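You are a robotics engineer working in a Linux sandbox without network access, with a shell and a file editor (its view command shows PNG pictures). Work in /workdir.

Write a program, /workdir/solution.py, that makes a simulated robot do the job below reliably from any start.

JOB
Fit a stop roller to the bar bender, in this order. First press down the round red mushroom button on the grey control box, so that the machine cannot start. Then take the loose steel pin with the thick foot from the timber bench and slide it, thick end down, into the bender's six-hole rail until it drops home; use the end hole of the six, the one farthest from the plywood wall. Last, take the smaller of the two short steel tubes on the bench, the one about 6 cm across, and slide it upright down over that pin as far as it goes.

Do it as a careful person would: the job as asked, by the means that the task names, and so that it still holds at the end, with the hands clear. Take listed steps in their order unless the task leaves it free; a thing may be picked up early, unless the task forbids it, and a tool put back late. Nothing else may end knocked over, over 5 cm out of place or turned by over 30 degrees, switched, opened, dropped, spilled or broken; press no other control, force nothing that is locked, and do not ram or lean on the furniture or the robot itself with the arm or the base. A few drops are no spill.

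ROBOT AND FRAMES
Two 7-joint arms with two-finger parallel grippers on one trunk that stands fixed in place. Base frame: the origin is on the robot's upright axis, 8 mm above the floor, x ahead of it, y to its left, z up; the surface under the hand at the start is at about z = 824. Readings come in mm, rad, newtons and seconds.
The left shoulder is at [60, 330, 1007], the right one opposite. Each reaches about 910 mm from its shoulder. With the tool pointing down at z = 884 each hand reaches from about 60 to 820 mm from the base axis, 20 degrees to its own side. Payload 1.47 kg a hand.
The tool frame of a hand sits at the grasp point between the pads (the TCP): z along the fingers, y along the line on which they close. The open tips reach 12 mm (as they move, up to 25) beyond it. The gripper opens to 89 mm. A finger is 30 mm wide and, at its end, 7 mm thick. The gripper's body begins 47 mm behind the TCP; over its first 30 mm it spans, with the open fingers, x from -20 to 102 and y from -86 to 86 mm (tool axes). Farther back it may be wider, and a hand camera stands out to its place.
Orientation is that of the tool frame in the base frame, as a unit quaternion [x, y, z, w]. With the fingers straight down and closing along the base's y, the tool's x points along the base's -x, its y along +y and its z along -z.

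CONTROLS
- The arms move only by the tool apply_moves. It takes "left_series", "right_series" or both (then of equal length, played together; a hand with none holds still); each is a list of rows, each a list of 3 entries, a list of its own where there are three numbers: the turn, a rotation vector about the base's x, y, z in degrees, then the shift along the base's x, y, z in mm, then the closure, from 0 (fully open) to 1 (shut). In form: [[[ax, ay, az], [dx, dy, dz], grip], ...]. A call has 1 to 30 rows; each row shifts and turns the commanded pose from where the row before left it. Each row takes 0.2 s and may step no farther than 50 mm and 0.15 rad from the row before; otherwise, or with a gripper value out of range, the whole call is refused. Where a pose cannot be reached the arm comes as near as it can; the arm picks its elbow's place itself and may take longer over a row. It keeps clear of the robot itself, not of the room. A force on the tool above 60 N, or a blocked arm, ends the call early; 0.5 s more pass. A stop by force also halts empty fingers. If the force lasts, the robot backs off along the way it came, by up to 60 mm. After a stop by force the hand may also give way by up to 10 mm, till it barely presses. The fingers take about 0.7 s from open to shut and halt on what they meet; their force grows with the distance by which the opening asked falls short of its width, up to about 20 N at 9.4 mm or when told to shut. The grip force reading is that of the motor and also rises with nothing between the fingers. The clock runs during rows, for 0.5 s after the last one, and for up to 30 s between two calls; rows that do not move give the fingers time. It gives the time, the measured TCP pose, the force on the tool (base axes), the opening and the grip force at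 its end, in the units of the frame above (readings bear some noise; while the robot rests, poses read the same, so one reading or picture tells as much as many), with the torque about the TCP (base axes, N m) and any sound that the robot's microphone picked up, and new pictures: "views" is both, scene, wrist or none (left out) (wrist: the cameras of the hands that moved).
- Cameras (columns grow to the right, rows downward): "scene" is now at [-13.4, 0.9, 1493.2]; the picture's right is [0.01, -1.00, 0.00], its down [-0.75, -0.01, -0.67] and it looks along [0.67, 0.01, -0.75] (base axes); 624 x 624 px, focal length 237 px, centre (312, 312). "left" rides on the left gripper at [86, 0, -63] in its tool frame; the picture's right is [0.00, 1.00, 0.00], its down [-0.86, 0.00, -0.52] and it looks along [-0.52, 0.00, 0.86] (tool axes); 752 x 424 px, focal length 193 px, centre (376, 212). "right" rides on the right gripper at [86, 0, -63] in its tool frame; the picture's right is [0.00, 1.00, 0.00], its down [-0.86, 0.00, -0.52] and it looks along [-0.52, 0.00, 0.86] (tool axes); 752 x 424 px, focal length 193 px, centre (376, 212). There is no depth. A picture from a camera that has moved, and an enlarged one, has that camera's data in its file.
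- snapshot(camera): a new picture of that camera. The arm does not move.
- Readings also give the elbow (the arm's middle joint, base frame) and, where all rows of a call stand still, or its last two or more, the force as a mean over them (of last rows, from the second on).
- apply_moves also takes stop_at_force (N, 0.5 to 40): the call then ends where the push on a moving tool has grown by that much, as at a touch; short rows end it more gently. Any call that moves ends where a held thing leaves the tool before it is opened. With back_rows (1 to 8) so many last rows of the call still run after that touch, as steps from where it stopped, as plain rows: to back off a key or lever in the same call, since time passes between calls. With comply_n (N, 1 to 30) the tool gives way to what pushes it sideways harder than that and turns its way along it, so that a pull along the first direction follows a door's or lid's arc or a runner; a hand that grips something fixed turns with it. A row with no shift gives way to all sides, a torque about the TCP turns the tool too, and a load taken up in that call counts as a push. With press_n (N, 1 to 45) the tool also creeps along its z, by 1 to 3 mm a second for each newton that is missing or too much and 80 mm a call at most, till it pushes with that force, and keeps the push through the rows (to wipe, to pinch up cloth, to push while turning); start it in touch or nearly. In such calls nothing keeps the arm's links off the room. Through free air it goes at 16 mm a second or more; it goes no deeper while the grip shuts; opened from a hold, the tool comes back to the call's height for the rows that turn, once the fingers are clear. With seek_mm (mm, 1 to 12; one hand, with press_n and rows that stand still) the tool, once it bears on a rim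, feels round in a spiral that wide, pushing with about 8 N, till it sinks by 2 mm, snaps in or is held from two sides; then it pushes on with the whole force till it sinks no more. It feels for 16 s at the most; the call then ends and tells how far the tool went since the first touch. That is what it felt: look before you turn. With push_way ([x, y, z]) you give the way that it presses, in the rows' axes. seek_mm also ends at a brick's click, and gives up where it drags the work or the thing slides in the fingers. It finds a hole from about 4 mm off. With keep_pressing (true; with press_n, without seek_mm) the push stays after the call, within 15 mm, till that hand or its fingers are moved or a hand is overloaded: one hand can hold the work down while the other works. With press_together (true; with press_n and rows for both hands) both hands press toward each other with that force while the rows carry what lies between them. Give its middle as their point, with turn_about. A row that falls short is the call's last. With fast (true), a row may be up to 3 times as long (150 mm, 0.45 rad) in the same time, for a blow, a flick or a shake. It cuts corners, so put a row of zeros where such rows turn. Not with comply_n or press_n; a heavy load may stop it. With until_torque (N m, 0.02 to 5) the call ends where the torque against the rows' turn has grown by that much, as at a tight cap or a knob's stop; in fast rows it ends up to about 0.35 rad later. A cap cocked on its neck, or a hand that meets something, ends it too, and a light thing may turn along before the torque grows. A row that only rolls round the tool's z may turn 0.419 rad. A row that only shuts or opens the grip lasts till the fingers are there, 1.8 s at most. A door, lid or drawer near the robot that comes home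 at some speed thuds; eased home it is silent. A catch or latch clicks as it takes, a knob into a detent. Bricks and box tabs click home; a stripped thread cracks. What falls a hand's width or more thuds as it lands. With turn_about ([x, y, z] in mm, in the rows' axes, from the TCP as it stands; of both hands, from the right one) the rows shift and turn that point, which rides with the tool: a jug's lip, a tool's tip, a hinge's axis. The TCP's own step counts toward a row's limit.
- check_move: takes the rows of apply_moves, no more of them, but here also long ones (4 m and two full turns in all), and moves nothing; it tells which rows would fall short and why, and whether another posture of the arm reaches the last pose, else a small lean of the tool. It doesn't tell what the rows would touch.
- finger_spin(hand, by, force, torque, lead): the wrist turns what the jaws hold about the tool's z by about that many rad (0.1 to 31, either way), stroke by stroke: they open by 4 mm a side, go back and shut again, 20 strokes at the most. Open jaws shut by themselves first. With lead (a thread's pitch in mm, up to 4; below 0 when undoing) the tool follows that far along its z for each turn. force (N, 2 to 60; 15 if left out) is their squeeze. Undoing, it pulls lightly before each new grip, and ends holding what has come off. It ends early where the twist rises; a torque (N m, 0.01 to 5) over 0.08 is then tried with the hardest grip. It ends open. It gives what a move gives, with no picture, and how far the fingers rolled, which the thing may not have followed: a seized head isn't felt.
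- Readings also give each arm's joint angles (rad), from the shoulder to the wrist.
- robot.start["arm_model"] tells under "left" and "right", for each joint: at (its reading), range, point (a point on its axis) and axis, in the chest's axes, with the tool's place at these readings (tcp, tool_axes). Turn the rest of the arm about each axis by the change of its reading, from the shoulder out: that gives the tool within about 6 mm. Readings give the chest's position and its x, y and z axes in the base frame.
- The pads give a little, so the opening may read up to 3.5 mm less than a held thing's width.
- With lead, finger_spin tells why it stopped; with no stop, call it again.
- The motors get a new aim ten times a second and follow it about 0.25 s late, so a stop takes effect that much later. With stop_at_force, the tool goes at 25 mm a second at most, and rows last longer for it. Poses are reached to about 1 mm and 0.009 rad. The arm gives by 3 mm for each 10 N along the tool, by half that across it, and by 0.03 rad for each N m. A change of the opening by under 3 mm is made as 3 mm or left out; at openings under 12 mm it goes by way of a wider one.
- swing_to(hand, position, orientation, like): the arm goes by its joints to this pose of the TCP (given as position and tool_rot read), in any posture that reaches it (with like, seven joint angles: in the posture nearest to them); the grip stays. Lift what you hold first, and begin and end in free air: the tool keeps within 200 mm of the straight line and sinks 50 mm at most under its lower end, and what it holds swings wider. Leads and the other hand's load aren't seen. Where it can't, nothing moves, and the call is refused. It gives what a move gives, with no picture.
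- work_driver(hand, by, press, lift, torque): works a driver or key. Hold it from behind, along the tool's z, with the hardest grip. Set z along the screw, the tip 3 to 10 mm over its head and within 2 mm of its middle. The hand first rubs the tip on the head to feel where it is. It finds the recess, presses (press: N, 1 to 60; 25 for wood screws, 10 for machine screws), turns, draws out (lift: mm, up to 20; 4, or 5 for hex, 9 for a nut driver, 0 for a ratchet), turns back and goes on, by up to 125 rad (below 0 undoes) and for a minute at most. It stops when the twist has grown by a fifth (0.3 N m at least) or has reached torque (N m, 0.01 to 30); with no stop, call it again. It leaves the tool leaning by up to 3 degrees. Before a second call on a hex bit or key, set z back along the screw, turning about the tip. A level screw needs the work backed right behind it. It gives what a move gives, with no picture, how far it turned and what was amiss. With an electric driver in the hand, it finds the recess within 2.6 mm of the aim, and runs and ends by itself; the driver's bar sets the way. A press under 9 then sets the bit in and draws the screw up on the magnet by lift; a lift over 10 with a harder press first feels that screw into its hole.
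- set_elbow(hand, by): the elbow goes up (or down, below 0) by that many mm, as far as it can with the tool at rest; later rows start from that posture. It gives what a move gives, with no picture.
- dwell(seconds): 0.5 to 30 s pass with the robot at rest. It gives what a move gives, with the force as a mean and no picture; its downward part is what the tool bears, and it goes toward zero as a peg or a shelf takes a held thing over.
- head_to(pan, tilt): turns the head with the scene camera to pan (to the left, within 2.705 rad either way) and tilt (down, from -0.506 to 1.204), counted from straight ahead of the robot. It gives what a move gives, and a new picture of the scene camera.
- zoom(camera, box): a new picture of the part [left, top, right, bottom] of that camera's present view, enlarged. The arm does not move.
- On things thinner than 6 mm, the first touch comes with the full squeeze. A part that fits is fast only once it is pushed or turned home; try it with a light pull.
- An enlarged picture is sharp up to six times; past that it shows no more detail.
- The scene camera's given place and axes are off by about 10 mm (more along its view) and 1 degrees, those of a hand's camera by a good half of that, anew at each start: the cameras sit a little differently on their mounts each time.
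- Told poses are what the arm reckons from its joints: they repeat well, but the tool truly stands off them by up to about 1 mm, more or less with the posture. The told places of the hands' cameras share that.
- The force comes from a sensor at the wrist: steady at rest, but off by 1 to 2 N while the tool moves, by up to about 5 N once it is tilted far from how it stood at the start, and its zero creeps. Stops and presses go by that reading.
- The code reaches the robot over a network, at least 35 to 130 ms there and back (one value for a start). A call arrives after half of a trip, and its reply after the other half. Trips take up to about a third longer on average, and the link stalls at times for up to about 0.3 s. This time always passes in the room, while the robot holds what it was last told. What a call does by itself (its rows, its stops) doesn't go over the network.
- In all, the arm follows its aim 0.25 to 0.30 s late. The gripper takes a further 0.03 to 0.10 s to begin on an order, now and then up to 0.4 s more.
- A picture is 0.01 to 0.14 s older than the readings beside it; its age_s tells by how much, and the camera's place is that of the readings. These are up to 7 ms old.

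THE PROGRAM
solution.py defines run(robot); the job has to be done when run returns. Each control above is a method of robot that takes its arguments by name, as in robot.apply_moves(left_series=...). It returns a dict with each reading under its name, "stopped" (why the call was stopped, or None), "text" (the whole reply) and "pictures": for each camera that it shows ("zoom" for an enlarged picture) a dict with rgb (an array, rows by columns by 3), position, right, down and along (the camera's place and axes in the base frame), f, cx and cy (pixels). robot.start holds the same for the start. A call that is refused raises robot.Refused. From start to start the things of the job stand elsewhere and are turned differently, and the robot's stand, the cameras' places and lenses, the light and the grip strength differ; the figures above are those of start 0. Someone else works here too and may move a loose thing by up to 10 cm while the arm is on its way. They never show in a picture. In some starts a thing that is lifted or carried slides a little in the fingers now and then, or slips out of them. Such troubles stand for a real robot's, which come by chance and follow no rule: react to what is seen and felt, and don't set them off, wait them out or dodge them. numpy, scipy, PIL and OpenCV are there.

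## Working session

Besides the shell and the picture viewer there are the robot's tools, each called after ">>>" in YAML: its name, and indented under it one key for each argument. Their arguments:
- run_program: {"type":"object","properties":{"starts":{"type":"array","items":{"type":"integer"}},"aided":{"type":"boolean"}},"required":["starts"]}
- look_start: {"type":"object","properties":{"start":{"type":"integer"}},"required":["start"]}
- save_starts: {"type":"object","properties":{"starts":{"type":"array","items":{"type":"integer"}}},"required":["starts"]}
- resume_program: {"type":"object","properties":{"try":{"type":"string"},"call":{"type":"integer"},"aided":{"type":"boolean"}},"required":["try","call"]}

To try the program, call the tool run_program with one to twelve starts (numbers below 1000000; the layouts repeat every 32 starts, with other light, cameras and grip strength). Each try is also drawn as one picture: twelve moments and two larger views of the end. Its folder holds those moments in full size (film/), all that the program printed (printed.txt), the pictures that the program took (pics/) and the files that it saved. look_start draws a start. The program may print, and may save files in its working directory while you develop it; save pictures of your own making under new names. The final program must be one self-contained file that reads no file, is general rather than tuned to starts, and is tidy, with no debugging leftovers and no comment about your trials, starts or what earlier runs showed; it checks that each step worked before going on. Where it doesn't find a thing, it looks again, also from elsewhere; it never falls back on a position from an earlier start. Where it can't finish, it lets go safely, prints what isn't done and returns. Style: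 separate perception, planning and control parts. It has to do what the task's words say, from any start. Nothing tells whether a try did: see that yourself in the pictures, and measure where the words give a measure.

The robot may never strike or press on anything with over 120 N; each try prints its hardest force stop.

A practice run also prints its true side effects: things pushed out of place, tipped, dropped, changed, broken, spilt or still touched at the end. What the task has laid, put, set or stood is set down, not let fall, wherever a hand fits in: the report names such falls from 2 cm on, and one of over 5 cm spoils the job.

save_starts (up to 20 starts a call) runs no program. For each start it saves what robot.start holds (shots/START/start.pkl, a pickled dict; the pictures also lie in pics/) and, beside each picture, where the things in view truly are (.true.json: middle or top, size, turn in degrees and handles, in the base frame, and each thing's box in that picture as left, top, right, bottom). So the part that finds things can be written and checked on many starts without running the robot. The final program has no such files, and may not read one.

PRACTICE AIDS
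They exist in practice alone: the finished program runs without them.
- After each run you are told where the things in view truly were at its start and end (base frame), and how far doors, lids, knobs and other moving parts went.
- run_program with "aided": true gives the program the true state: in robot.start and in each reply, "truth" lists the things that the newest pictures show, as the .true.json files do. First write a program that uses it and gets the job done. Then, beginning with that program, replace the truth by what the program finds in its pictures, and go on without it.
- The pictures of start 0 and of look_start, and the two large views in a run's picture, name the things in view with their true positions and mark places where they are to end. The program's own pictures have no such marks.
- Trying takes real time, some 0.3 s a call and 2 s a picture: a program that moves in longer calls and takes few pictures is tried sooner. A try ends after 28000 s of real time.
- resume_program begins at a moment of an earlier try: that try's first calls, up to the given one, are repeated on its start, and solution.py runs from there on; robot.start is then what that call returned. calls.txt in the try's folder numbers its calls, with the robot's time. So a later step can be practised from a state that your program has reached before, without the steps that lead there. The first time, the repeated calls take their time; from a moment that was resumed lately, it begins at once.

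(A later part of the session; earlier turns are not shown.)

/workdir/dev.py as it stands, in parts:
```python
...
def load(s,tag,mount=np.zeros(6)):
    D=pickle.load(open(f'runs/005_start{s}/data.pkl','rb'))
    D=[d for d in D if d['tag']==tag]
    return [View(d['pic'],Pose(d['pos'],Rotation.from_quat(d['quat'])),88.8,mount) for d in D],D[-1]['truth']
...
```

```bash
cd /workdir && cut -c1-220 runs/007_start14/log.txt | tail -80; cat runs/007_start14/printed.txt | tail
```

```text
77 zoom pin[533.0, 341.0, 853.0]t0 bush[423.0, -207.0, 854.0]t0
  = confirm <tube foot[ 423.8 -206.8  823.8] top[ 423.8 -206.8  883.1] ax[  0   0 100] D58.4 s0.53>
78 143.0 l  [423.2, -206.5, 931.7] F [-1.1, -0.2, 0.4] w 82.5 stops so far: 1, the hardest at 81 N
79 144.5 l  [423.9, -206.3, 932.6] F [-1.2, -0.2, 0.8] w 82.5 stops so far: 1, the hardest at 81 N
80 147.9 l {'stop_at_force': 6} [423.6, -206.7, 865.0] F [-0.9, -0.5, 0.4] w 82.5 stops so far: 1, the hardest at 81 N
81 zoom pin[533.0, 341.0, 853.0]t0 bush[423.0, -207.0, 854.0]t0
  = confirm <tube foot[ 424.  -206.7  823.8] top[ 424.  -206.7  883.1] ax[  0   0 100] D58.4 s0.48>
82 149.9 l  [423.4, -206.8, 865.2] F [-1.1, -0.2, 2.6] w 59.2 stops so far: 1, the hardest at 81 N
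  = grasp True
  = plan_crossing <pose [ 423.4 -206.8  882.2] h-46 l25> <pose [498.9 127.7 882.2] h-46 l25>
83 151.5 l  [422.8, -206.8, 882.6] F [-1.1, -0.5, -6.7] w 59.2 stops so far: 1, the hardest at 81 N
84 zoom pin[533.0, 341.0, 853.0]t0 bush[422.0, -206.0, 872.0]t0
  = track_in_hand <tube foot[ 423.2 -206.7  840.9] top[ 423.2 -206.7  900.9] ax[  0   0 100] D59.5 s0.48>
85 155.5 l  [498.3, 128.5, 882.2] F [-1.1, -0.6, -5.6] w 59.6 stops so far: 1, the hardest at 81 N
86 zoom pin[533.0, 341.0, 853.0]t0 bush[504.0, 122.0, 854.0]t0
  = track_in_hand <tube foot[505.2 121.2 823.9] top[505.3 121.4 883.9] ax[  0   0 100] D59.5 s0.56>
  = carry False
87 157.2 l {'stop_at_force': 4} [498.5, 128.2, 882.2] F [-0.9, 0.1, -4.5] w 59.6 stops so far: 1, the hardest at 81 N stopped in row 4 (left hand): touch
88 158.6 l  [498.4, 128.2, 882.1] F [-1.0, -0.2, 0.2] w 79.2 stops so far: 1, the hardest at 81 N
89 160.7 l  [498.8, 128.3, 951.2] F [-1.0, -0.3, 0.4] w 79.2 stops so far: 1, the hardest at 81 N
  = let_go None
90 161.9 l  [499.2, 128.3, 999.2] F [-1.1, -0.4, -0.1] w 79.2 stops so far: 1, the hardest at 81 N
91 163.4 l  [519.6, 109.1, 1030.3] F [-1.2, -0.4, 0.4] w 88.9 stops so far: 1, the hardest at 81 N
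92 zoom pin[533.0, 341.0, 853.0]t0 bush[505.0, 121.0, 854.0]t0
93 165.3 l  [488.1, 225.4, 1030.4] F [-0.8, -0.3, 0.2] w 88.9 stops so far: 1, the hardest at 81 N
94 zoom pin[533.0, 341.0, 853.0]t0 bush[505.0, 121.0, 854.0]t0
95 167.2 l  [402.2, 140.4, 1030.3] F [-0.8, -0.4, 0.6] w 88.9 stops so far: 1, the hardest at 81 N
96 zoom pin[533.0, 341.0, 853.0]t0 bush[505.0, 121.0, 854.0]t0
  = relocate None
  = plan_grasp <pose [503.4 119.  864.7] h-46 l25>
97 170.3 l  [503.8, 119.1, 933.8] F [-1.1, -0.4, 0.9] w 82.7 stops so far: 1, the hardest at 81 N
98 zoom pin[533.0, 341.0, 853.0]t0 bush[505.0, 121.0, 854.0]t0
  = confirm <tube foot[505.5 120.8 823.8] top[505.5 120.8 883.7] ax[  0   0 100] D59.5 s0.67>
99 171.9 l  [505.7, 120.8, 933.5] F [-0.9, -0.6, 0.5] w 82.7 stops so far: 1, the hardest at 81 N
100 175.4 l {'stop_at_force': 6} [505.6, 120.3, 865.1] F [-0.8, -0.4, 0.8] w 82.7 stops so far: 1, the hardest at 81 N
101 zoom pin[533.0, 341.0, 853.0]t0 bush[505.0, 121.0, 854.0]t0
  = confirm <tube foot[505.7 120.7 823.8] top[505.7 120.7 883.7] ax[  0   0 100] D59.5 s0.53>
102 177.4 l  [505.6, 120.6, 865.2] F [-1.7, -0.3, 0.7] w 59.6 stops so far: 1, the hardest at 81 N
  = grasp True
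  = plan_crossing <pose [505.6 120.6 882.6] h-46 l25> <pose [499.  127.  882.6] h-46 l25>
103 178.9 l  [505.6, 120.9, 882.3] F [-1.2, -0.2, -6.7] w 59.6 stops so far: 1, the hardest at 81 N
104 zoom pin[533.0, 341.0, 853.0]t0 bush[505.0, 121.0, 872.0]t0
  = track_in_hand <tube foot[505.5 121.  840.8] top[505.5 121.  900.8] ax[  0   0 100] D59.5 s0.48>
105 180.1 l  [498.9, 126.9, 882.4] F [-0.8, -0.4, -6.2] w 59.2 stops so far: 1, the hardest at 81 N
106 zoom pin[533.0, 341.0, 853.0]t0 bush[498.0, 128.0, 868.0]t1
  = track_in_hand <tube foot[498.3 127.5 837.3] top[498.3 127.5 897.3] ax[  0   0 100] D59.5 s0.49>
107 182.1 l  [499.2, 126.9, 901.9] F [-0.4, -0.3, -6.6] w 59.2 stops so far: 1, the hardest at 81 N
108 zoom pin[533.0, 341.0, 853.0]t0 bush[498.0, 127.0, 887.0]t1
  = track_in_hand <tube foot[498.6 126.9 856.8] top[498.5 127.  916.8] ax[  0   0 100] D59.5 s0.45>
109 185.3 l  [534.5, 341.4, 975.1] F [-1.3, -0.5, -6.5] w 59.2 stops so far: 1, the hardest at 81 N
  = carry True
110 zoom pin[533.0, 341.0, 853.0]t0 bush[533.0, 342.0, 961.0]t1
  = track_in_hand <tube foot[533.5 341.9 930.1] top[533.5 341.9 990.1] ax[  0   0 100] D59.5 s0.46>
111 187.1 l  [535.0, 340.6, 965.7] F [-0.7, -0.6, -6.4] w 59.2 stops so far: 1, the hardest at 81 N
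112 188.6 l {'stop_at_force': 8} [534.9, 340.5, 956.8] F [-1.2, -0.1, -4.6] w 59.2 stops so far: 1, the hardest at 81 N stopped in row 5 (left hand): touch
113 205.9 l {'press_n': 18, 'push_way': [0, 0, -1], 'seek_mm': 5} [540.8, 335.7, 955.6] F [-1.9, -3.1, -1.3] w 59.2 the left tool went since the first touch: [5.7, -4.6, -1.1] stops so far: 1, the hardest at 81 N
114 207.5 l  [541.0, 337.3, 973.7] F [-0.7, -0.8, -6.7] w 59.2 stops so far: 1, the hardest at 81 N
115 zoom pin[532.0, 341.0, 853.0]t0 bush[540.0, 337.0, 960.0]t6
  = track_in_hand <tube foot[538.1 339.5 929.1] top[543.  335.1 988.7] ax[ 8 -7 99] D59.5 s0.44>
116 209.5 l  [534.0, 343.3, 963.7] F [-1.0, -0.7, -6.3] w 59.2 stops so far: 1, the hardest at 81 N
117 211.0 l  [532.8, 343.0, 965.8] F [-1.1, -0.8, -6.1] w 59.2 stops so far: 1, the hardest at 81 N
118 212.5 l {'stop_at_force': 8} [532.3, 342.8, 956.3] F [-0.3, -0.4, -4.7] w 59.2 stops so far: 1, the hardest at 81 N stopped in row 5 (left hand): touch
119 229.8 l {'press_n': 18, 'push_way': [0, 0, -1], 'seek_mm': 5} [531.7, 351.6, 955.1] F [-2.2, -1.7, 1.0] w 59.2 the left tool went since the first touch: [-1.0, 8.6, -1.0] stops so far: 1, the hardest at 81 N
120 231.4 l  [532.3, 351.9, 972.0] F [-1.3, -0.5, -6.3] w 59.2 stops so far: 1, the hardest at 81 N
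121 zoom pin[534.0, 341.0, 853.0]t0 bush[532.0, 351.0, 959.0]t2
  = track_in_hand <tube foot[533.8 349.9 928.6] top[532.9 351.8 988.5] ax[ -1   3 100] D59.5 s0.44>
122 233.2 l  [533.5, 341.9, 962.7] F [-1.2, -0.7, -6.2] w 59.2 stops so far: 1, the hardest at 81 N
123 234.7 l  [533.2, 342.8, 963.5] F [-0.9, -0.7, -6.7] w 59.2 stops so far: 1, the hardest at 81 N
124 236.2 l {'stop_at_force': 8} [532.5, 342.8, 955.3] F [-0.5, 0.1, -5.0] w 59.2 stops so far: 1, the hardest at 81 N stopped in row 5 (left hand): touch
125 253.4 l {'press_n': 18, 'push_way': [0, 0, -1], 'seek_mm': 5} [536.2, 346.7, 954.9] F [-2.1, 0.6, 2.9] w 59.2 the left tool went since the first touch: [3.2, 3.9, -0.5] stops so far: 1, the hardest at 81 N
126 254.8 l  [535.9, 345.9, 970.9] F [-0.9, -0.9, -6.6] w 59.2 stops so far: 1, the hardest at 81 N
127 zoom pin[533.0, 341.0, 853.0]t0 bush[536.0, 345.0, 958.0]t0
  = track_in_hand <tube foot[536.5 345.4 927.5] top[536.6 345.4 987.5] ax[  0   0 100] D59.5 s0.44>
128 256.6 l  [533.0, 341.3, 961.6] F [-1.0, -1.0, -6.2] w 59.2 stops so far: 1, the hardest at 81 N
129 258.0 l  [533.4, 341.8, 964.0] F [-1.4, -0.9, -6.5] w 59.2 stops so far: 1, the hardest at 81 N
130 259.4 l {'stop_at_force': 8} [533.6, 341.6, 959.1] F [1.8, -0.6, -5.6] w 59.2 stops so far: 1, the hardest at 81 N stopped in row 4 (left hand): touch
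131 276.6 l {'press_n': 18, 'push_way': [0, 0, -1], 'seek_mm': 5} [537.0, 341.0, 957.6] F [-0.4, -0.7, 1.9] w 59.2 the left tool went since the first touch: [3.8, -0.5, -1.4] stops so far: 1, the hardest at 81 N
132 278.1 l  [536.4, 340.2, 970.7] F [-1.1, -0.6, -6.4] w 59.2 stops so far: 1, the hardest at 81 N
133 279.1 l  [537.4, 340.5, 997.1] F [-1.2, -0.7, -6.5] w 59.2 stops so far: 1, the hardest at 81 N
134 281.4 l  [399.3, 159.6, 1147.8] F [-0.5, -0.1, -6.5] w 59.2 stops so far: 1, the hardest at 81 N
The pin slid in the fingers; taking it afresh.
The pin stands 51 mm deep in the end hole.
The tube slid in the fingers; taking it afresh.
Not done: fit the tube (the tube would not go down).
```

```bash
cd /workdir && cut -c1-200 runs/007_start14/log.txt | sed 's/stops so far.*N//' | sed -n 30,100p; cat shots/14/pics/*scene*.true.json | python3 -c "
import json,sys
d=json.load(sys.stdin)
print(json.dumps(d)[:2500])"
```

```text
26 67.7 r {'stop_at_force': 3} [690.5, -315.0, 961.9] F [-0.1, -0.4, 0.7] w 0.0  stopped in row 9 (right hand): touch
27 69.3 r  [690.0, -314.2, 1030.3] F [-0.1, -0.3, 0.2] w 0.0 
28 72.8 r  [330.0, -599.3, 1179.7] F [0.1, -0.2, -0.1] w 0.0 
  = press_button None
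29 76.0 l  [576.0, 384.2, 966.2] F [-1.3, -0.5, 0.4] w 88.9 
30 zoom pin[508.0, 145.0, 885.0]t0 bush[423.0, -207.0, 854.0]t0
31 77.6 l  [533.2, 342.3, 966.4] F [-1.2, -0.5, 0.5] w 88.9 
32 zoom pin[508.0, 145.0, 885.0]t0 bush[423.0, -207.0, 854.0]t0
  = measure <hole foot[533.6 341.5 842.6] top[533.6 341.5 842.6] ax[  0   0 100] D49.4 s0.60>
  = plan_grasp <pose [507.4 145.  919.2] h-46 l25>
33 79.0 l  [533.2, 342.3, 998.6] F [-1.1, -0.5, 0.0] w 64.0 
34 81.4 l  [507.5, 144.8, 994.3] F [-1.0, -0.4, 0.6] w 64.0 
35 zoom pin[508.0, 145.0, 885.0]t0 bush[423.0, -207.0, 854.0]t0
  = confirm <pin foot[508.3 144.8 823.8] top[508.3 144.8 944.2] ax[  0   0 100] D48.1 s0.61>
36 83.1 l  [508.4, 144.7, 994.4] F [-1.1, -0.3, 0.6] w 64.0 
37 87.0 l {'stop_at_force': 6} [508.7, 144.5, 918.5] F [-1.0, -0.3, 0.5] w 64.0 
38 zoom pin[508.0, 145.0, 885.0]t0 bush[423.0, -207.0, 854.0]t0
  = confirm <pin foot[508.3 145.  823.8] top[508.3 145.  944.2] ax[  0   0 100] D48.1 s0.56>
39 89.0 l  [508.8, 144.4, 919.0] F [-0.3, 0.0, 0.4] w 40.0 
  = grasp True
  = plan_crossing <pose [508.8 144.4 936. ] h-46 l25> <pose [499.3 126.9 936. ] h-46 l25>
40 91.1 l  [509.4, 141.3, 938.8] F [-2.7, -3.5, 0.5] w 39.6 
41 zoom pin[505.0, 145.0, 885.0]t1 bush[423.0, -207.0, 854.0]t0
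  = track_in_hand <pin foot[505.5 144.6 824.3] top[505.1 145.5 944.9] ax[  0   1 100] D47.7 s0.54>
  = carry False
42 92.7 l {'stop_at_force': 4} [509.4, 141.6, 938.9] F [-2.4, -2.7, -3.1] w 39.6  stopped in row 3 (left hand): touch
43 94.1 l  [508.8, 144.0, 938.9] F [-0.9, -0.1, 0.4] w 59.6 
44 96.2 l  [508.8, 144.7, 1013.6] F [-1.2, -0.5, 0.0] w 59.6 
  = let_go None
45 97.4 l  [518.7, 135.9, 1030.3] F [-1.0, -0.1, 0.2] w 88.4 
46 zoom pin[504.0, 145.0, 885.0]t0 bush[423.0, -207.0, 854.0]t0
47 99.3 l  [487.1, 252.4, 1030.1] F [-1.0, -0.4, 0.0] w 88.4 
48 zoom pin[504.0, 145.0, 885.0]t0 bush[423.0, -207.0, 854.0]t0
49 101.2 l  [401.0, 166.5, 1030.5] F [-0.8, -0.5, 0.1] w 88.4 
50 zoom pin[504.0, 145.0, 885.0]t0 bush[423.0, -207.0, 854.0]t0
  = relocate None
  = plan_grasp <pose [503.4 143.2 919.4] h-46 l25>
51 103.9 l  [503.1, 145.6, 994.3] F [-1.0, -0.3, 0.2] w 63.6 
52 zoom pin[504.0, 145.0, 885.0]t0 bush[423.0, -207.0, 854.0]t0
  = confirm <pin foot[504.8 144.8 823.8] top[504.8 144.8 944.4] ax[  0   0 100] D47.7 s0.61>
53 105.6 l  [504.1, 147.1, 994.3] F [-0.8, -0.4, 0.2] w 63.6 
54 107.1 l  [505.0, 145.5, 994.3] F [-1.2, -0.4, 0.1] w 63.6 
55 110.9 l {'stop_at_force': 6} [505.0, 144.9, 918.9] F [-1.5, -0.5, 0.4] w 63.6 
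56 zoom pin[504.0, 145.0, 885.0]t0 bush[423.0, -207.0, 854.0]t0
  = confirm <pin foot[504.9 144.7 823.8] top[504.9 144.7 944.4] ax[  0   0 100] D47.7 s0.57>
57 112.7 l  [504.8, 144.6, 919.2] F [-0.2, 0.0, 0.8] w 39.6 
  = grasp True
  = plan_crossing <pose [504.8 144.6 936.1] h-46 l25> <pose [498.9 127.1 936.1] h-46 l25>
58 115.0 l  [504.5, 144.4, 936.1] F [-1.0, -0.3, -13.5] w 39.6 
59 zoom pin[504.0, 144.0, 902.0]t0 bush[423.0, -207.0, 854.0]t0
  = track_in_hand <pin foot[504.9 144.2 840.8] top[505.4 144.2 961.5] ax[  0   0 100] D47.7 s0.51>
60 116.1 l  [499.3, 127.6, 935.9] F [-0.6, 0.2, -13.7] w 39.6 
61 zoom pin[499.0, 127.0, 901.0]t0 bush[423.0, -207.0, 854.0]t0
  = track_in_hand <pin foot[498.8 127.5 840.3] top[499.3 127.3 961. ] ax[  0   0 100] D47.7 s0.50>
62 118.1 l  [499.1, 127.2, 954.6] F [-0.8, -0.4, -14.1] w 39.6 
63 zoom pin[498.0, 127.0, 920.0]t0 bush[423.0, -207.0, 854.0]t0
  = track_in_hand <pin foot[498.6 127.2 858.9] top[499.1 127.2 979.6] ax[  0   0 100] D47.7 s0.44>
64 121.0 l  [534.0, 341.2, 954.7] F [-0.8, -0.3, -13.6] w 39.6 
  = carry True
65 zoom pin[533.0, 341.0, 920.0]t0 bush[423.0, -207.0, 854.0]t0
  = track_in_hand <pin foot[534.  341.3 859.6] top[534.5 341.2 980.3] ax[  0   0 100] D47.7 s0.43>
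66 122.8 l  [534.1, 341.3, 945.9] F [-1.5, -0.1, -13.8] w 39.6 
67 124.2 l  [532.5, 341.6, 945.8] F [-1.2, -0.3, -13.3] w 39.6 
68 127.9 l {'stop_at_force': 8} [533.0, 341.3, 887.3] F [-1.3, 0.0, -11.9] w 39.6  stopped in row 15 (left hand): touch
  = lower None
69 130.1 l  [532.9, 341.5, 886.1] F [-1.0, -0.6, 0.0] w 59.6 
70 132.2 l  [532.3, 342.4, 961.3] F [-1.2, 0.0, 0.2] w 59.6 
  = let_go None
71 133.6 l  [576.6, 383.6, 966.5] F [-1.2, -0.5, 0.5] w 59.6 
72 zoom pin[533.0, 341.0, 853.0]t0 bush[423.0, -207.0, 854.0]t0
73 135.1 l  [533.1, 342.0, 966.7] F [-1.1, -0.7, 0.6] w 59.6 
{"time_s": 0.0, "things": [{"name": "emergency stop", "centre": [691.0, -315.0, 935.0], "handles": [[691.0, -315.0, 940.0]], "moves": "slides", "axis": [0.0, 0.0, -1.0], "now": 0.0, "shut_open": [0.0, 8.0], "box": [416, 247, 430, 261]}, {"name": "spare stop pin", "centre": [508.0, 145.0, 885.0], "size": [48.0, 48.0, 120.0], "yaw": -177.0, "tilt": 0, "foot_top_z": [825.0, 945.0], "box": [260, 285, 280, 322]}, {"name": "first pin rail hole", "top": [533.0, 341.0, 793.0], "size": [50.0, 50.0], "yaw": -1.0}, {"name": "small roller bush", "centre": [423.0, -207.0, 854.0], "size": [60.0, 60.0, 59.0], "yaw": 29.0, "tilt": 0, "foot_top_z": [825.0, 884.0], "box": [382, 323, 408, 353]}, {"name": "return key", "centre": [626.0, -313.0, 917.0], "handles": [[626.0, -313.0, 923.0]], "moves": "slides", "axis": [0.0, 0.0, -1.0], "now": -0.0, "shut_open": [0.0, 5.0], "box": [421, 268, 429, 275]}]}
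```

```bash
cd /workdir && cat src/b_perception.py
```

```text
# ----------------------------------------------------------------------------- perception

@dataclass(frozen=True)
class Solid:
    """A turned part, described by the edges that it shows.

    rings: (level along the axis, radius, face, flank); a ring is seen whole from the side
    that its face looks to (+1, -1, 0 for none), and its near half if it borders a flank.
    flanks: (from level, to level, radius) of the cylindrical stretches.
    """
    name: str
    radius: float
    length: float
    grip_radius: float = 0.0
    grip_depth: float = 0.0
    weight: float = 0.0
    rings: tuple = ()
    flanks: tuple = ()

    def scaled(self, across, along):
        return replace(
            self, radius=self.radius * across, length=self.length * along,
            grip_radius=self.grip_radius * across,
            rings=tuple((h * along, r * across, *sight) for h, r, *sight in self.rings),
            flanks=tuple((a * along, b * along, r * across) for a, b, r in self.flanks))


PIN = Solid("pin", 24, 120, 20, 25, 14,
            rings=((120, 18, 1, True), (118, 20, 1, True), (60, 20, 0, True), (56, 24, 0, True),
                   (2, 24, -1, True)),
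            flanks=((2, 56, 24), (60, 118, 20)))
TUBE = Solid("tube", 32, 56.5, 32, 19, 7.5,
             rings=((55.5, 21, 1, False), (56.5, 22, 1, False), (56.5, 30, 1, True),
                    (54.5, 32, 1, True), (1, 21, -1, False), (0, 22, -1, False),
                    (0, 30, -1, False), (2, 32, -1, True)),
             flanks=((2, 54.5, 32),))
HOLE = Solid("hole", 25, 0, rings=((0, 25, 1, False),))
BUTTON = Solid("button", 20, 4, rings=((0, 20, 1, True),))
BAR = Solid("bar", 6, 200, flanks=((0, 100, 6), (100, 200, 6)))
BOX_HEIGHT, BUTTON_RIM, RAIL_HEIGHT = 85, 115, 18.5    # above the bench top
FAR_MATCH, CLOSE_MATCH = 0.30, 0.30                     # least edge match that counts as seen
BARS_HEIGHT = 42                                        # top bar above the rail


@dataclass
class Thing:
    """A solid at a place: the middle of its foot, and its axis from foot to top."""
    solid: Solid
    foot: np.ndarray
    axis: np.ndarray
    score: float = 0.0

    @property
    def top(self):
        return self.foot + self.solid.length * self.axis

    @property
    def middle(self):
        return (self.foot + self.top) / 2

    def carried(self, old, new):
        """The thing after the tool that holds it has gone from one pose to another."""
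        turn = new.rotation * old.rotation.inv()
        return replace(self, foot=new.position + turn.apply(self.foot - old.position),
                       axis=turn.apply(self.axis))


class View:
    """A picture from the hand camera, with the camera's place and its edges."""

    def __init__(self, picture, tool, opening, mount):
        self.rgb = np.asarray(picture["rgb"], np.float32)
        self.f = picture["f"]
        self.centre = np.array([picture["cx"], picture["cy"]]) - 0.5
        self.tool, self.opening = tool, opening
        self.told_position = np.array(picture["position"], float)
        axes = np.column_stack([picture[name] for name in ("right", "down", "along")])
        self.told_axes = Rotation.from_matrix(axes).as_matrix()
        self.remount(mount)

    def remount(self, mount):
        """Applies the camera's shift and turn on its mount."""
        self.position = self.told_position + self.told_axes @ mount[:3]
        self.axes = self.told_axes @ Rotation.from_rotvec(mount[3:]).as_matrix()
        self.clear = self._clear_of_gripper()
        self._fields = {}

    def project(self, points):
        local = (points - self.position) @ self.axes
        return self.centre + self.f * local[..., :2] / np.maximum(local[..., 2:], 1.0)

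    def sample(self, image, pixels):
        """Values of an image at pixels (rows by columns by 2), zero outside it."""
        return cv2.remap(image, np.clip(pixels, -9, 9999).astype(np.float32), None,
                         cv2.INTER_LINEAR)

    def edges(self, spread):
        """Per pixel: edge strength times the doubled angle's cosine and sine, and clearness.

        With no spread the edges stay peaked, for measuring; with a spread (pixels), weak
        and strong edges count alike and are widened, for searching.
        """
        if spread not in self._fields:
            tone = cv2.GaussianBlur(np.log(self.rgb + 12), (0, 0), 1.0)
            gx, gy = (cv2.Scharr(tone, -1, *order, scale=1 / 32) for order in ((1, 0), (0, 1)))
            xx, yy, xy = (gx * gx).mean(2), (gy * gy).mean(2), (gx * gy).mean(2)
            strength = np.sqrt(xx + yy) + 1e-6
            floor = np.median(strength) + 0.002
            if spread:
                scale = 1 / (strength ** 2 + (1.5 * floor) ** 2)
            else:
                scale = 1 / (strength * (cv2.dilate(strength, np.ones((7, 7))) + 2 * floor))
            field = np.dstack([(xx - yy) * scale, 2 * xy * scale, np.ones_like(xx)])
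            field *= self.clear[..., None]
            self._fields[spread] = cv2.GaussianBlur(field, (0, 0), spread) if spread else field
        return self._fields[spread]

    def _clear_of_gripper(self):
        clear = np.ones(self.rgb.shape[:2], np.float32)
        half, tip = self.opening / 2, finger_reach(self.opening) + 2
        finger = [(half - 1, tip), (half + 10, tip), (half - 1, -30), (half + 18, -30)]
        link = [(half - 3, -25), (half + 22, -25), (half - 30, -62), (half + 30, -62)]
        body = [(0, -45), (90, -45), (0, -85), (90, -85)]
        for side, section in itertools.product((1, -1), (finger, link, body)):
            corners = [(x, side * y, z) for x in (-18, 18) for y, z in section]
            pixels = self.project(self.tool.position + self.tool.rotation.apply(corners))
            cv2.fillConvexPoly(clear, cv2.convexHull(pixels.astype(np.int32)), 0)
        return clear


def plane_grid(area, z, step):
    """Points that cover an area (x from, x to, y from, y to) at one height."""
    x, y = np.meshgrid(np.arange(area[0], area[1], step, dtype=float),
                       np.arange(area[2], area[3], step, dtype=float), indexing="ij")
    return np.dstack([x, y, np.full_like(x, z)])


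def around(point, reach):
    return point[0] - reach, point[0] + reach, point[1] - reach, point[1] + reach


def landmarks(view, z):
    """Rays (camera axes), rough places and descriptors of marks on the work surfaces."""
    grid = plane_grid(around(view.position, 540), z, 1.5)
    pixels = view.project(grid)
    steep = plan_distance(grid, view.position) < 1.7 * (view.position[2] - z)
    usable = ((view.sample(view.clear, pixels) > 0.99) & steep).astype(np.float32)
    tone = view.sample(np.log(view.rgb.mean(2) + 12), pixels)

    def smooth(image):
        return cv2.GaussianBlur(image, (0, 0), 12)

    detail = (tone - smooth(tone * usable) / (smooth(usable) + 1e-6)) * usable
    detail /= np.sqrt(smooth(detail ** 2) + 0.04 ** 2)
    image = np.clip(128 + 45 * detail, 0, 255).astype(np.uint8)
    sift = cv2.SIFT_create(3000, enable_precise_upscale=True)
    found = sift.detect(image, cv2.erode(usable.astype(np.uint8), np.ones((13, 13))))
    upright = {k.pt: cv2.KeyPoint(*k.pt, k.size, 0, k.response, k.octave)
               for k in found if k.size < 20}
    if len(upright) < 10:
        raise Trouble("the hand camera shows no detail")
    keys, descriptors = sift.compute(image, list(upright.values()))
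    places = grid[0, 0] + 1.5 * np.array([(k.pt[1], k.pt[0], 0) for k in keys])
    rays = unit((places - view.position) @ view.axes)
    return rays, places, np.sqrt(descriptors / (descriptors.sum(1, keepdims=True) + 1e-6))


def matched_rays(views, z):
    """For each mark seen twice: the two views' numbers and the two rays."""
    marks = [landmarks(view, z) for view in views]
    pairs, rays = [], []
    for i, j in itertools.combinations(range(len(views)), 2):
        (rays_i, places_i, looks_i), (rays_j, places_j, looks_j) = marks[i], marks[j]
        unlike = np.sqrt(np.maximum(2 - 2 * looks_i @ looks_j.T, 0))
        for k in (0, 1):
            unlike[np.abs(np.subtract.outer(places_i[:, k], places_j[:, k])) > 110] = 9
        best = unlike.argmin(1)
        first, second = np.partition(unlike, 1, axis=1)[:, :2].T
        mutual = unlike.argmin(0)[best] == np.arange(len(best))
        good = mutual & (first < 0.8 * second) & (first < 0.5)
        pairs += [(i, j)] * good.sum()
        rays.append(np.stack([rays_i[good], rays_j[best[good]]], axis=1))
    return np.array(pairs, int).reshape(-1, 2), np.concatenate(rays)


def calibrate(views, rough_z):
    """Finds how the camera sits on its mount, and the height of the bench top."""
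    pairs, rays = matched_rays(views, rough_z)
    told_positions = np.array([view.told_position for view in views])
    told_axes = np.array([view.told_axes for view in views])

    def triangulate(mount):
        eyes = (told_positions + told_axes @ mount[:3])[pairs]
        axes = (told_axes @ Rotation.from_rotvec(mount[3:]).as_matrix())[pairs]
        a, b = np.einsum("nkij,nkj->kni", axes, rays)
        normal, base = np.cross(a, b), eyes[:, 1] - eyes[:, 0]
        square = (normal ** 2).sum(1) + 1e-9
        depth = (np.cross(base, b) * normal).sum(1) / square
        return (base * normal).sum(1) / np.sqrt(square), eyes[:, 0] + a * depth[:, None]

    spread = np.array([6, 6, 6, 0.01, 0.01, 0.01])
    mount = np.zeros(6)
    for tolerance in (6, 2, 1):
        mount = least_squares(lambda m: np.r_[triangulate(m)[0], 0.3 * m / spread], mount,
                              loss="cauchy", f_scale=tolerance, x_scale=spread).x
    misses, points = triangulate(mount)
    heights = points[np.abs(misses) < 1.5, 2]
    if len(heights) < 150:
        raise Trouble("the hand camera's pictures do not fit together")
    levels = np.arange(rough_z - 60, rough_z + 60, 0.25)
    return mount, levels[np.exp(-np.subtract.outer(levels, heights) ** 2 / 6).sum(1).argmax()]


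def outline(solid, feet, axis, eye, count):
    """Points, tangents (as long as their piece of edge) and visibility of a solid's edges."""
    level = ((eye - feet) @ axis)[:, None]
    radial = eye - feet - level * axis + 1e-6
    distance = np.linalg.norm(radial, axis=1, keepdims=True)
    near = (radial / distance)[:, None]
    aside = np.cross(axis, near)
    angles = (np.arange(count) + 0.5) * 2 * np.pi / count
    cos, sin = np.cos(angles)[:, None], np.sin(angles)[:, None]
    points, tangents, visible = [], [], []
    for height, radius, face, flank in solid.rings:
        points.append(height * axis + radius * (cos * near + sin * aside))
        tangents.append((cos * aside - sin * near) * (2 * np.pi * radius / count))
        visible.append((face * (level - height) > 0) | (flank & (cos.T > radius / distance)))
    pieces = count // 4
    for (low, high, radius), side in itertools.product(solid.flanks, (1, -1)):
        grazing = np.minimum(radius / distance, 1)[:, None]
        heights = low + (high - low) * (np.arange(pieces)[:, None] + 0.5) / pieces
        points.append(heights * axis
                      + radius * (grazing * near + side * np.sqrt(1 - grazing ** 2) * aside))
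        tangents.append(np.broadcast_to(axis * (high - low) / pieces, points[-1].shape))
        visible.append(np.repeat(distance > 1.3 * radius, pieces, axis=1))
    return feet[:, None] + np.hstack(points), np.hstack(tangents), np.hstack(visible)


def edge_match(views, solid, feet, axis, slack, count=20):
    """How well the pictures' edges bear out the solid at each of these places (up to 1).

    slack is how far (mm) an edge may lie off and still count; 0 asks for the exact place.
    """
    total, weight = np.zeros(len(feet)), np.zeros(len(feet))
    for view in views:
        span = np.linalg.norm(feet.mean(0) + solid.length * axis - view.position)
        field = view.edges(max(round(slack * view.f / span), 1) / 2 if slack else 0)
        for part in np.array_split(np.arange(len(feet)), len(feet) // 1000 + 1):
            points, tangents, visible = outline(solid, feet[part], axis, view.position, count)
            pixels = view.project(points)
            du, dv = np.moveaxis(view.project(points + 0.01 * tangents) - pixels, 2, 0) * 100
            square = du * du + dv * dv + 1e-9
            depth = np.maximum((points - view.position) @ view.axes[:, 2], 0)
            length = visible * np.sqrt(square) * depth / view.f
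            cos, sin, clear = np.moveaxis(view.sample(field, pixels), 2, 0)
            total[part] += (length * (cos * (dv * dv - du * du) - 2 * sin * du * dv) / square).sum(1)
            weight[part] += (length * clear).sum(1)
    return total / (weight + len(views) * solid.radius)


def peaks(grid, scores, apart, count):
    """The best places of a grid, no two of them close together, with their scores."""
    places, scores = grid.reshape(-1, 3), scores.ravel().copy()
    found = []
    for _ in range(count):
        best = scores.argmax()
        found.append((places[best], scores[best]))
        scores[plan_distance(places, places[best]) < apart] = -1
    return found


def search(views, solid, area, z, axis=UP, step=3.0, count=1):
    """The likeliest places of a solid whose foot is at height z within an area."""
    grid = plane_grid(area, z, step)
    scores = edge_match(views, solid, grid.reshape(-1, 3), axis, step, 16)
    return [Thing(solid, foot, axis, score)
            for foot, score in peaks(grid, scores, 1.5 * solid.radius, count)]


def refine(views, thing, free):
    """Fits a thing to the pictures' edges.

    free names what may change: x, y, z (place), a, b (lean of the axis), r, l (size).
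    """
    sideways = unit(np.cross(thing.axis, np.eye(3)[np.abs(thing.axis).argmin()]))
    lengthways = np.cross(thing.axis, sideways)
    length = max(thing.solid.length, 1)

    def changed(values):
        d = {**dict.fromkeys("xyzabrl", 0.0), **dict(zip(free, values))}
        solid = thing.solid.scaled(1 + 0.5 * d["r"] / thing.solid.radius, 1 + d["l"] / length)
        axis = unit(thing.axis + 2 * (d["a"] * sideways + d["b"] * lengthways) / length)
        top = thing.top + [d["x"], d["y"], d["z"]] + d["l"] * thing.axis
        return Thing(solid, top - solid.length * axis, axis)

    def misfit(values, slack):
        trial = changed(values)
        match = edge_match(views, trial.solid, trial.foot[None], trial.axis, slack, 72)[0]
        return 1e-4 * values @ values - match

    values = np.zeros(len(free))
    for slack, step in ((2.0, 2.0), (0, 0.7), (0, -0.5)):
        simplex = values + np.vstack([np.zeros(len(free)), step * np.eye(len(free))])
        values = minimize(misfit, values, args=(slack,), method="Nelder-Mead",
                          options={"initial_simplex": simplex, "xatol": 0.05, "fatol": 1e-3}).x
    return replace(changed(values), score=-misfit(values, 1.0))


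def redness(views, grid):
    """How red the places of a grid look, on the mean over the views that show them."""
    total, weight = 0, 0
    for view in views:
        red, green, blue = np.moveaxis(view.rgb, 2, 0)
        share = (red - np.maximum(green, blue)) / (red + 15)
        pixels = view.project(grid)
        total = total + view.sample(np.clip((share - 0.33) * 6, 0, 1) * view.clear, pixels)
        weight = weight + view.sample(view.clear, pixels)
    return total / (weight + 0.5)


def find_controls(views, area, bench_z):
    """The middle of the mushroom button's top, and the way along the box to the mains switch.

    Both are red; the button is the one with a round rim high above the lid.
    """
    grid = plane_grid(area, bench_z + BUTTON_RIM, 3.0)
    red = cv2.GaussianBlur(redness(views, grid), (0, 0), 3)
    rim = edge_match(views, BUTTON, grid.reshape(-1, 3), UP, 4.0).reshape(red.shape)
    (place, score), = peaks(grid, red * rim, 40, 1)
    if score < 0.1:
        return None
    button = refine(views, Thing(BUTTON, place, UP), "xyzr")
    grid = plane_grid(around(place, 240), bench_z + BOX_HEIGHT + 26, 3.0)
    red = cv2.GaussianBlur(redness(views, grid), (0, 0), 4)
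    (switch, score), = peaks(grid, red * (np.abs(plan_distance(grid, place) - 180) < 35), 40, 1)
    if score < 0.2:
        return None
    return button.top, unit(at_height(switch - button.top, 0))


def find_rail(views, area, bench_z):
    """The end hole on the robot's side of a row of six, and the way along the row to the wall."""
    holes = [hole for hole in search(views, HOLE, area, bench_z + RAIL_HEIGHT, step=4, count=14)
             if hole.score > 0.25]
    rows = []
    for first, last in itertools.permutations(holes, 2):
        way = unit(last.foot - first.foot)
        row = [hole for hole in holes
               if abs(np.cross(way, hole.foot - first.foot)[2]) < 7
               and (hole.foot - first.foot) @ (last.foot - hole.foot) >= 0]
        gaps = np.diff(sorted(hole.foot @ way for hole in row))
        if way[0] > 0 and len(row) == 6 and gaps.min() > 50 and np.sort(gaps)[-2] < 85:
            rows.append((sum(hole.score for hole in row), first, way))
    if not rows:
        return None
    _, hole, way = max(rows, key=lambda row: row[0])
    return refine(views, hole, "xyz"), way


def find_bars(views, hole):
    """The top one of the bent bars that lie across the bender beside the hole."""
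    offsets = np.arange(36.0, 90.0, 1.5)[:, None]
    best = None
    for heading in range(0, 360, 2):
        axis = direction(heading)
        feet = hole.foot + BARS_HEIGHT * UP - 30 * axis + np.vstack([offsets, -offsets]) * np.cross(UP, axis)
        scores = edge_match(views, BAR, feet, axis, 2.0, 32)
        if best is None or scores.max() > best.score:
            best = Thing(BAR, feet[scores.argmax()], axis, scores.max())
    return best


def confirm(view, thing, reach=10):
    """The thing as a close view shows it near where it should be, or None if it is not there."""
    rough, = search([view], thing.solid, around(thing.foot, reach), thing.foot[2], thing.axis, 1.5)
    seen = refine([view], rough, "xy")
    return seen if seen.score > CLOSE_MATCH else None


def track_in_hand(view, thing):
    """A held thing after it may have slid or swung in the fingers."""
    across = np.cross(view.tool.rotation.apply([0, 1, 0]), thing.axis)
    feet = np.array([thing.foot + a * across + b * thing.axis
                     for a in np.arange(-12, 13, 1.5) for b in np.arange(-33, 13, 1.5)])
    scores = edge_match([view], thing.solid, feet, thing.axis, 1.5, 40)
    slid = refine([view], replace(thing, foot=feet[scores.argmax()]), "xyz")
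    swung = refine([view], slid, "xyzab")
    swing = np.degrees(np.arccos(min(swung.axis @ thing.axis, 1)))
    seen = swung if swing > 1.5 and swung.score > slid.score + 0.02 else slid
    return seen if seen.score > CLOSE_MATCH else None
```

```bash
cd /workdir && cat src/c_planning.py; cat devwrap.py; cat ed.py; cat dev.py; cat build.sh
```

```text
# ------------------------------------------------------------------------------- planning

LONGEST_STRETCH = 640    # shoulder to wrist
USUAL_LEAN = 25          # the hand camera then looks nearly straight down
FINGER_ROOM = 12         # left on each side of a thing while the fingers pass it
HOVER = 50               # grasp point over a thing's top for a close look
HEADROOM = 175           # grasp point over the bench on empty trips
CARRY_GAP = 17           # carried things pass this far over what they have to clear


def attitude(heading, lean):
    """Tool orientation with the camera's side towards heading and the tips leaning that way."""
    return Rotation.from_euler("ZYX", [heading, -lean, 180], degrees=True)


def tool_heading(pose):
    return heading_of(np.cross(UP, pose.rotation.apply([0, 1, 0])))


def shifted(pose, shift):
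    return Pose(pose.position + shift, pose.rotation)


def wrist_state(shoulder, pose):
    """The stretch from shoulder to wrist, and the tool's heading as the wrist's roll has it."""
    fingers = pose.rotation.apply(UP)
    flange = pose.position - 247 * fingers - shoulder
    along = flange @ fingers
    stretch = np.hypot(along, np.linalg.norm(flange - along * fingers) - 76)
    roll = (tool_heading(pose) - heading_of(flange) + 180) % 360 - 180
    return stretch, roll, heading_of(flange) + roll


def within_reach(shoulder, pose):
    stretch, roll, _ = wrist_state(shoulder, pose)
    return 230 < stretch < LONGEST_STRETCH and abs(roll) < 160


def path_poses(shoulder, start, goal, step):
    """Poses that ease from start to goal, turning the way that the wrist allows."""
    spin = np.radians(wrist_state(shoulder, goal)[2] - wrist_state(shoulder, start)[2]) * UP
    tilt = ((Rotation.from_rotvec(spin) * start.rotation).inv() * goal.rotation).as_rotvec()
    shift = goal.position - start.position
    steps = max(np.linalg.norm(shift) / step, (abs(spin[2]) + np.linalg.norm(tilt)) / 0.145)
    even = np.linspace(0, 1, int(1.3 * steps) + 2)[1:]
    eased = even + 0.5 * (0.5 - 0.5 * np.cos(np.pi * even) - even)
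    return [Pose(start.position + t * shift,
                 Rotation.from_rotvec(t * spin) * start.rotation * Rotation.from_rotvec(t * tilt))
            for t in eased]


@dataclass
class Block:
    """An obstacle: a rectangle in plan, grown by a radius, from the ground up to its top."""
    centre: np.ndarray
    way: np.ndarray
    half_length: float
    half_width: float
    radius: float
    top: float

    def distance(self, points):
        offset = points - self.centre
        sides = np.stack([np.abs(offset @ self.way) - self.half_length,
                          np.abs(offset @ np.cross(UP, self.way)) - self.half_width])
        gaps = np.stack([np.linalg.norm(np.maximum(sides, 0), axis=0) - self.radius,
                         points[:, 2] - self.top])
        return (np.linalg.norm(np.maximum(gaps, 0), axis=0) + np.minimum(gaps.max(0), 0)).min()


def block_of(thing):
    solid = thing.solid
    if abs(thing.axis[2]) > 0.7:
        return Block(thing.middle, direction(0), 0, 0, solid.radius, thing.top[2])
    return Block(thing.middle, unit(at_height(thing.axis, 0)), solid.length / 2, 0, solid.radius,
                 thing.middle[2] + solid.radius)


@dataclass
class Site:
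    """The fixed parts of the workplace, as they were seen."""
    bench_z: float
    button: np.ndarray
    box_way: np.ndarray
    hole: np.ndarray
    rail_way: np.ndarray
    bars: Thing

    @property
    def to_bench(self):
        return np.cross(self.rail_way, UP)

    @property
    def fitting_heading(self):
        """The hand's heading at the hole: its fingers then open along the bent bars."""
        away = np.cross(self.bars.axis, UP)
        return heading_of(away * np.sign(away @ (self.hole - self.bars.foot)))

    def obstacles(self):
        front = np.cross(UP, self.box_way)
        knobs = self.button + 90 * self.box_way
        return [Block(knobs + 25 * front, self.box_way, 136, 76, 0, self.bench_z + BOX_HEIGHT),
                Block(knobs, self.box_way, 90, 0, 25, self.button[2]),
                Block(knobs + 65 * front, self.box_way, 90, 0, 13, self.bench_z + BOX_HEIGHT + 15),
                block_of(self.bars)]


def clearance(points, obstacles):
    return min(block.distance(points) for block in obstacles)


def hand_points(pose, opening):
    """Points on the outside of the fingers, the gripper's body and the camera."""
    half, tip = opening / 2, finger_reach(opening)
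    section = [(half, tip), (half + 8, tip), (half + 11, -10), (half + 17, -28), (half + 28, -40),
               (min(half + 45, 86), -58), (0, -47), (25, -47), (50, -47)]
    points = [(x, y, z) for x in (-16, 0, 16) for y, z in section]
    points += [(x, y, -77) for x in (-40, 40) for y in (0, 30, 60)]
    points += [(x, y, -47) for x in (45, 75, 105) for y in (0, 25)]
    return pose.position + pose.rotation.apply(np.vstack([points, np.multiply(points, (1, -1, 1))]))


def passing_opening(solid):
    return min(2 * (solid.grip_radius + FINGER_ROOM), 88)


def plan_grasp(shoulder, site, thing, obstacles):
    """The reachable grasp on a standing thing that best keeps clear of its neighbours."""
    place = thing.top - thing.solid.grip_depth * UP
    options = []
    for turn, lean in itertools.product(range(-180, 180, 15), (10, 18, USUAL_LEAN, 30, 36)):
        pose = Pose(place, attitude(site.fitting_heading + turn, lean))
        above = Pose(at_height(place, site.bench_z + HEADROOM), pose.rotation)
        if within_reach(shoulder, pose) and within_reach(shoulder, above):
            room = clearance(hand_points(pose, passing_opening(thing.solid)), obstacles)
            strain = max(wrist_state(shoulder, above)[0] - 590, 0)
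            cost = 0.06 * abs(turn) + 0.3 * abs(lean - USUAL_LEAN) + 0.15 * strain - min(room, 20)
            options.append((cost + 100 * (room < 3), pose))
    if not options:
        raise Trouble(f"the {thing.solid.name} is out of reach")
    return min(options, key=lambda option: option[0])[1]


def pose_to_stand(tool, thing, foot, heading):
    """The tool pose at which a held thing stands upright with its foot at a place."""
    upright = Rotation.align_vectors(UP, thing.axis)[0]
    spin = heading - tool_heading(Pose(tool.position, upright * tool.rotation))
    turn = Rotation.from_euler("z", spin, degrees=True) * upright
    return Pose(foot + turn.apply(tool.position - thing.foot), turn * tool.rotation)


def plan_crossing(shoulder, site, tool, thing, obstacles):
    """The lifted pose, and the pose at the bench's edge that a low and clear way leads to."""
    rim = thing.solid.radius * np.array([direction(a) for a in range(0, 360, 30)])

    def room_between(start, goal):
        return clearance(np.vstack(
            [np.vstack([hand_points(pose, 2 * thing.solid.grip_radius),
                        thing.carried(tool, pose).foot + rim])
             for pose in path_poses(shoulder, start, goal, 20)]), obstacles)

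    options = []
    for rise, out, along in itertools.product((0, 62, 122), (215, 270), range(-90, 121, 30)):
        z = site.bench_z + CARRY_GAP + rise
        lifted = shifted(tool, (z - thing.foot[2]) * UP)
        foot = at_height(site.hole + out * site.to_bench + along * site.rail_way, z)
        edge = pose_to_stand(tool, thing, foot, site.fitting_heading)
        end = shifted(edge, 0.4 * (at_height(site.hole, z) - foot))
        wanted = min(room_between(lifted, lifted) - 1, 25)
        lack = max(wanted - min(room_between(lifted, edge), room_between(edge, end)), 0)
        length = plan_distance(foot, thing.foot) + 2 * plan_distance(foot, site.hole)
        options.append((length + 4 * rise + 60 * lack, lifted, edge))
    return min(options, key=lambda option: option[0])[1:]


def plan_press(shoulder, button):
    """The pose at which the shut fingers' lowest edge just meets the button."""
    heading = heading_of(button - shoulder)
    for lean in (0, 10, 20, 30):
        rotation = attitude(heading, lean)
        contact = [-13 if lean else 0, 0, finger_reach(0)]
        pose = Pose(button - rotation.apply(contact), rotation)
        if wrist_state(shoulder, shifted(pose, 60 * UP))[0] < LONGEST_STRETCH - 20:
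            return pose
    raise Trouble("the button is out of reach")


def plan_look(shoulder, eye, heading):
    """A reachable pose with the hand camera at or near eye, looking down."""
    for retreat, turn in itertools.product(range(0, 400, 20), (0, -30, 30)):
        rotation = attitude(heading + turn, USUAL_LEAN)
        place = eye + retreat * unit(at_height(shoulder + (420, -200, 0) - eye, 0) + 1e-6)
        pose = Pose(place - rotation.apply([86, 0, -63]), rotation)
        if within_reach(shoulder, pose):
            return pose
    raise Trouble("no place to look from")

# ---- development wrapper
import pickle, sys, time
np.set_printoptions(precision=1, suppress=True)
_log=open('log.txt','w'); _rec=[]; _T={}
def LOG(*a): print(*a,file=_log,flush=True)
def _fmt(x):
    if isinstance(x,Thing): return f"<{x.solid.name} foot{x.foot} top{x.top} ax{np.round(x.axis*100).astype(int)} D{2*x.solid.radius:.1f} s{x.score:.2f}>"
    if isinstance(x,Pose): return f"<pose {x.position} h{tool_heading(x):.0f} l{np.degrees(np.arcsin(x.rotation.apply([1,0,0])[2])):.0f}>"
    if isinstance(x,(list,tuple)): return ' '.join(_fmt(k) for k in x[:3])
    return str(x)
def _truth(): return ' '.join(f"{n.split()[-1]}{_T[n]['centre']}t{_T[n]['tilt']}" for n in ('spare stop pin','small roller bush') if n in _T)
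def _wrap(f,name):
    def g(*a,**k):
        r=f(*a,**k); LOG('  =',name,_fmt(r)); return r
    return g
for _n in 'calibrate find_controls find_rail confirm track_in_hand plan_grasp plan_crossing plan_press find_loose'.split():
    if _n in globals(): globals()[_n]=_wrap(globals()[_n],_n)
for _n in 'measure grasp carry lower let_go press_button relocate'.split(): setattr(Job,_n,_wrap(getattr(Job,_n),_n))
class _Proxy:
    def __init__(s,r): s.r=r; s.start=r.start; s.Refused=r.Refused; _rec.append(('start',{},r.start))
    def __getattr__(s,n):
        def call(**k):
            r=getattr(s.r,n)(**k); _rec.append((n,k,r))
            for t in r.get('truth') or []: _T[t['name']]=t
            if n=='zoom': LOG(len(_rec)-1,'zoom',_truth()); return r
            h='right' if 'right_series' in k else 'left'
            extra=[l[:170] for l in r['text'].split('\n') if not l.startswith(('left_','right_','chest','head','clock','truth')) and 'joints allow' not in l]
            extra=[l.replace('the force on the tool changed by as much as was asked; the commanded pose now lies on the row\'s line, as far along as the tool got','touch') for l in extra]
            LOG(len(_rec)-1,r['clock'],h[0],{a:b for a,b in k.items() if 'series' not in a} or '',r[h+'_position'],'F',r[h+'_ft_force'],'w',r[h+'_grip_width'],*extra)
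            return r
        return call
_run=run
def run(robot):
    try: _run(_Proxy(robot))
    finally: pickle.dump(_rec,open('rec.pkl','wb'))
def sub(f,*pairs):
    f='src/'+{'a':'a_head','b':'b_perception','c':'c_planning','d':'d_control'}[f]+'.py' if len(f)==1 else f
    s=open(f).read()
    for a,b in zip(pairs[::2],pairs[1::2]):
        if isinstance(a,tuple):
            i=s.index(a[0]); j=s.index(a[1],i+1) if a[1] else len(s); s=s[:i]+b+s[j:]
        else:
            assert s.count(a)==1,(s.count(a),a); s=s.replace(a,b)
    open(f,'w').write(s)
import pickle,glob,numpy as np
exec(''.join(open(f).read() for f in sorted(glob.glob('src/[ab]_*.py'))))
def load(s,tag,mount=np.zeros(6)):
    D=pickle.load(open(f'runs/005_start{s}/data.pkl','rb'))
    D=[d for d in D if d['tag']==tag]
    return [View(d['pic'],Pose(d['pos'],Rotation.from_quat(d['quat'])),88.8,mount) for d in D],D[-1]['truth']
S=(1,2,3,4,5,6,7,8,10,11,12,14)
np.set_printoptions(precision=1,suppress=True)
cat src/a_*.py src/b_*.py src/c_*.py src/d_*.py "$@" > solution.py; python3 -m py_compile solution.py
```

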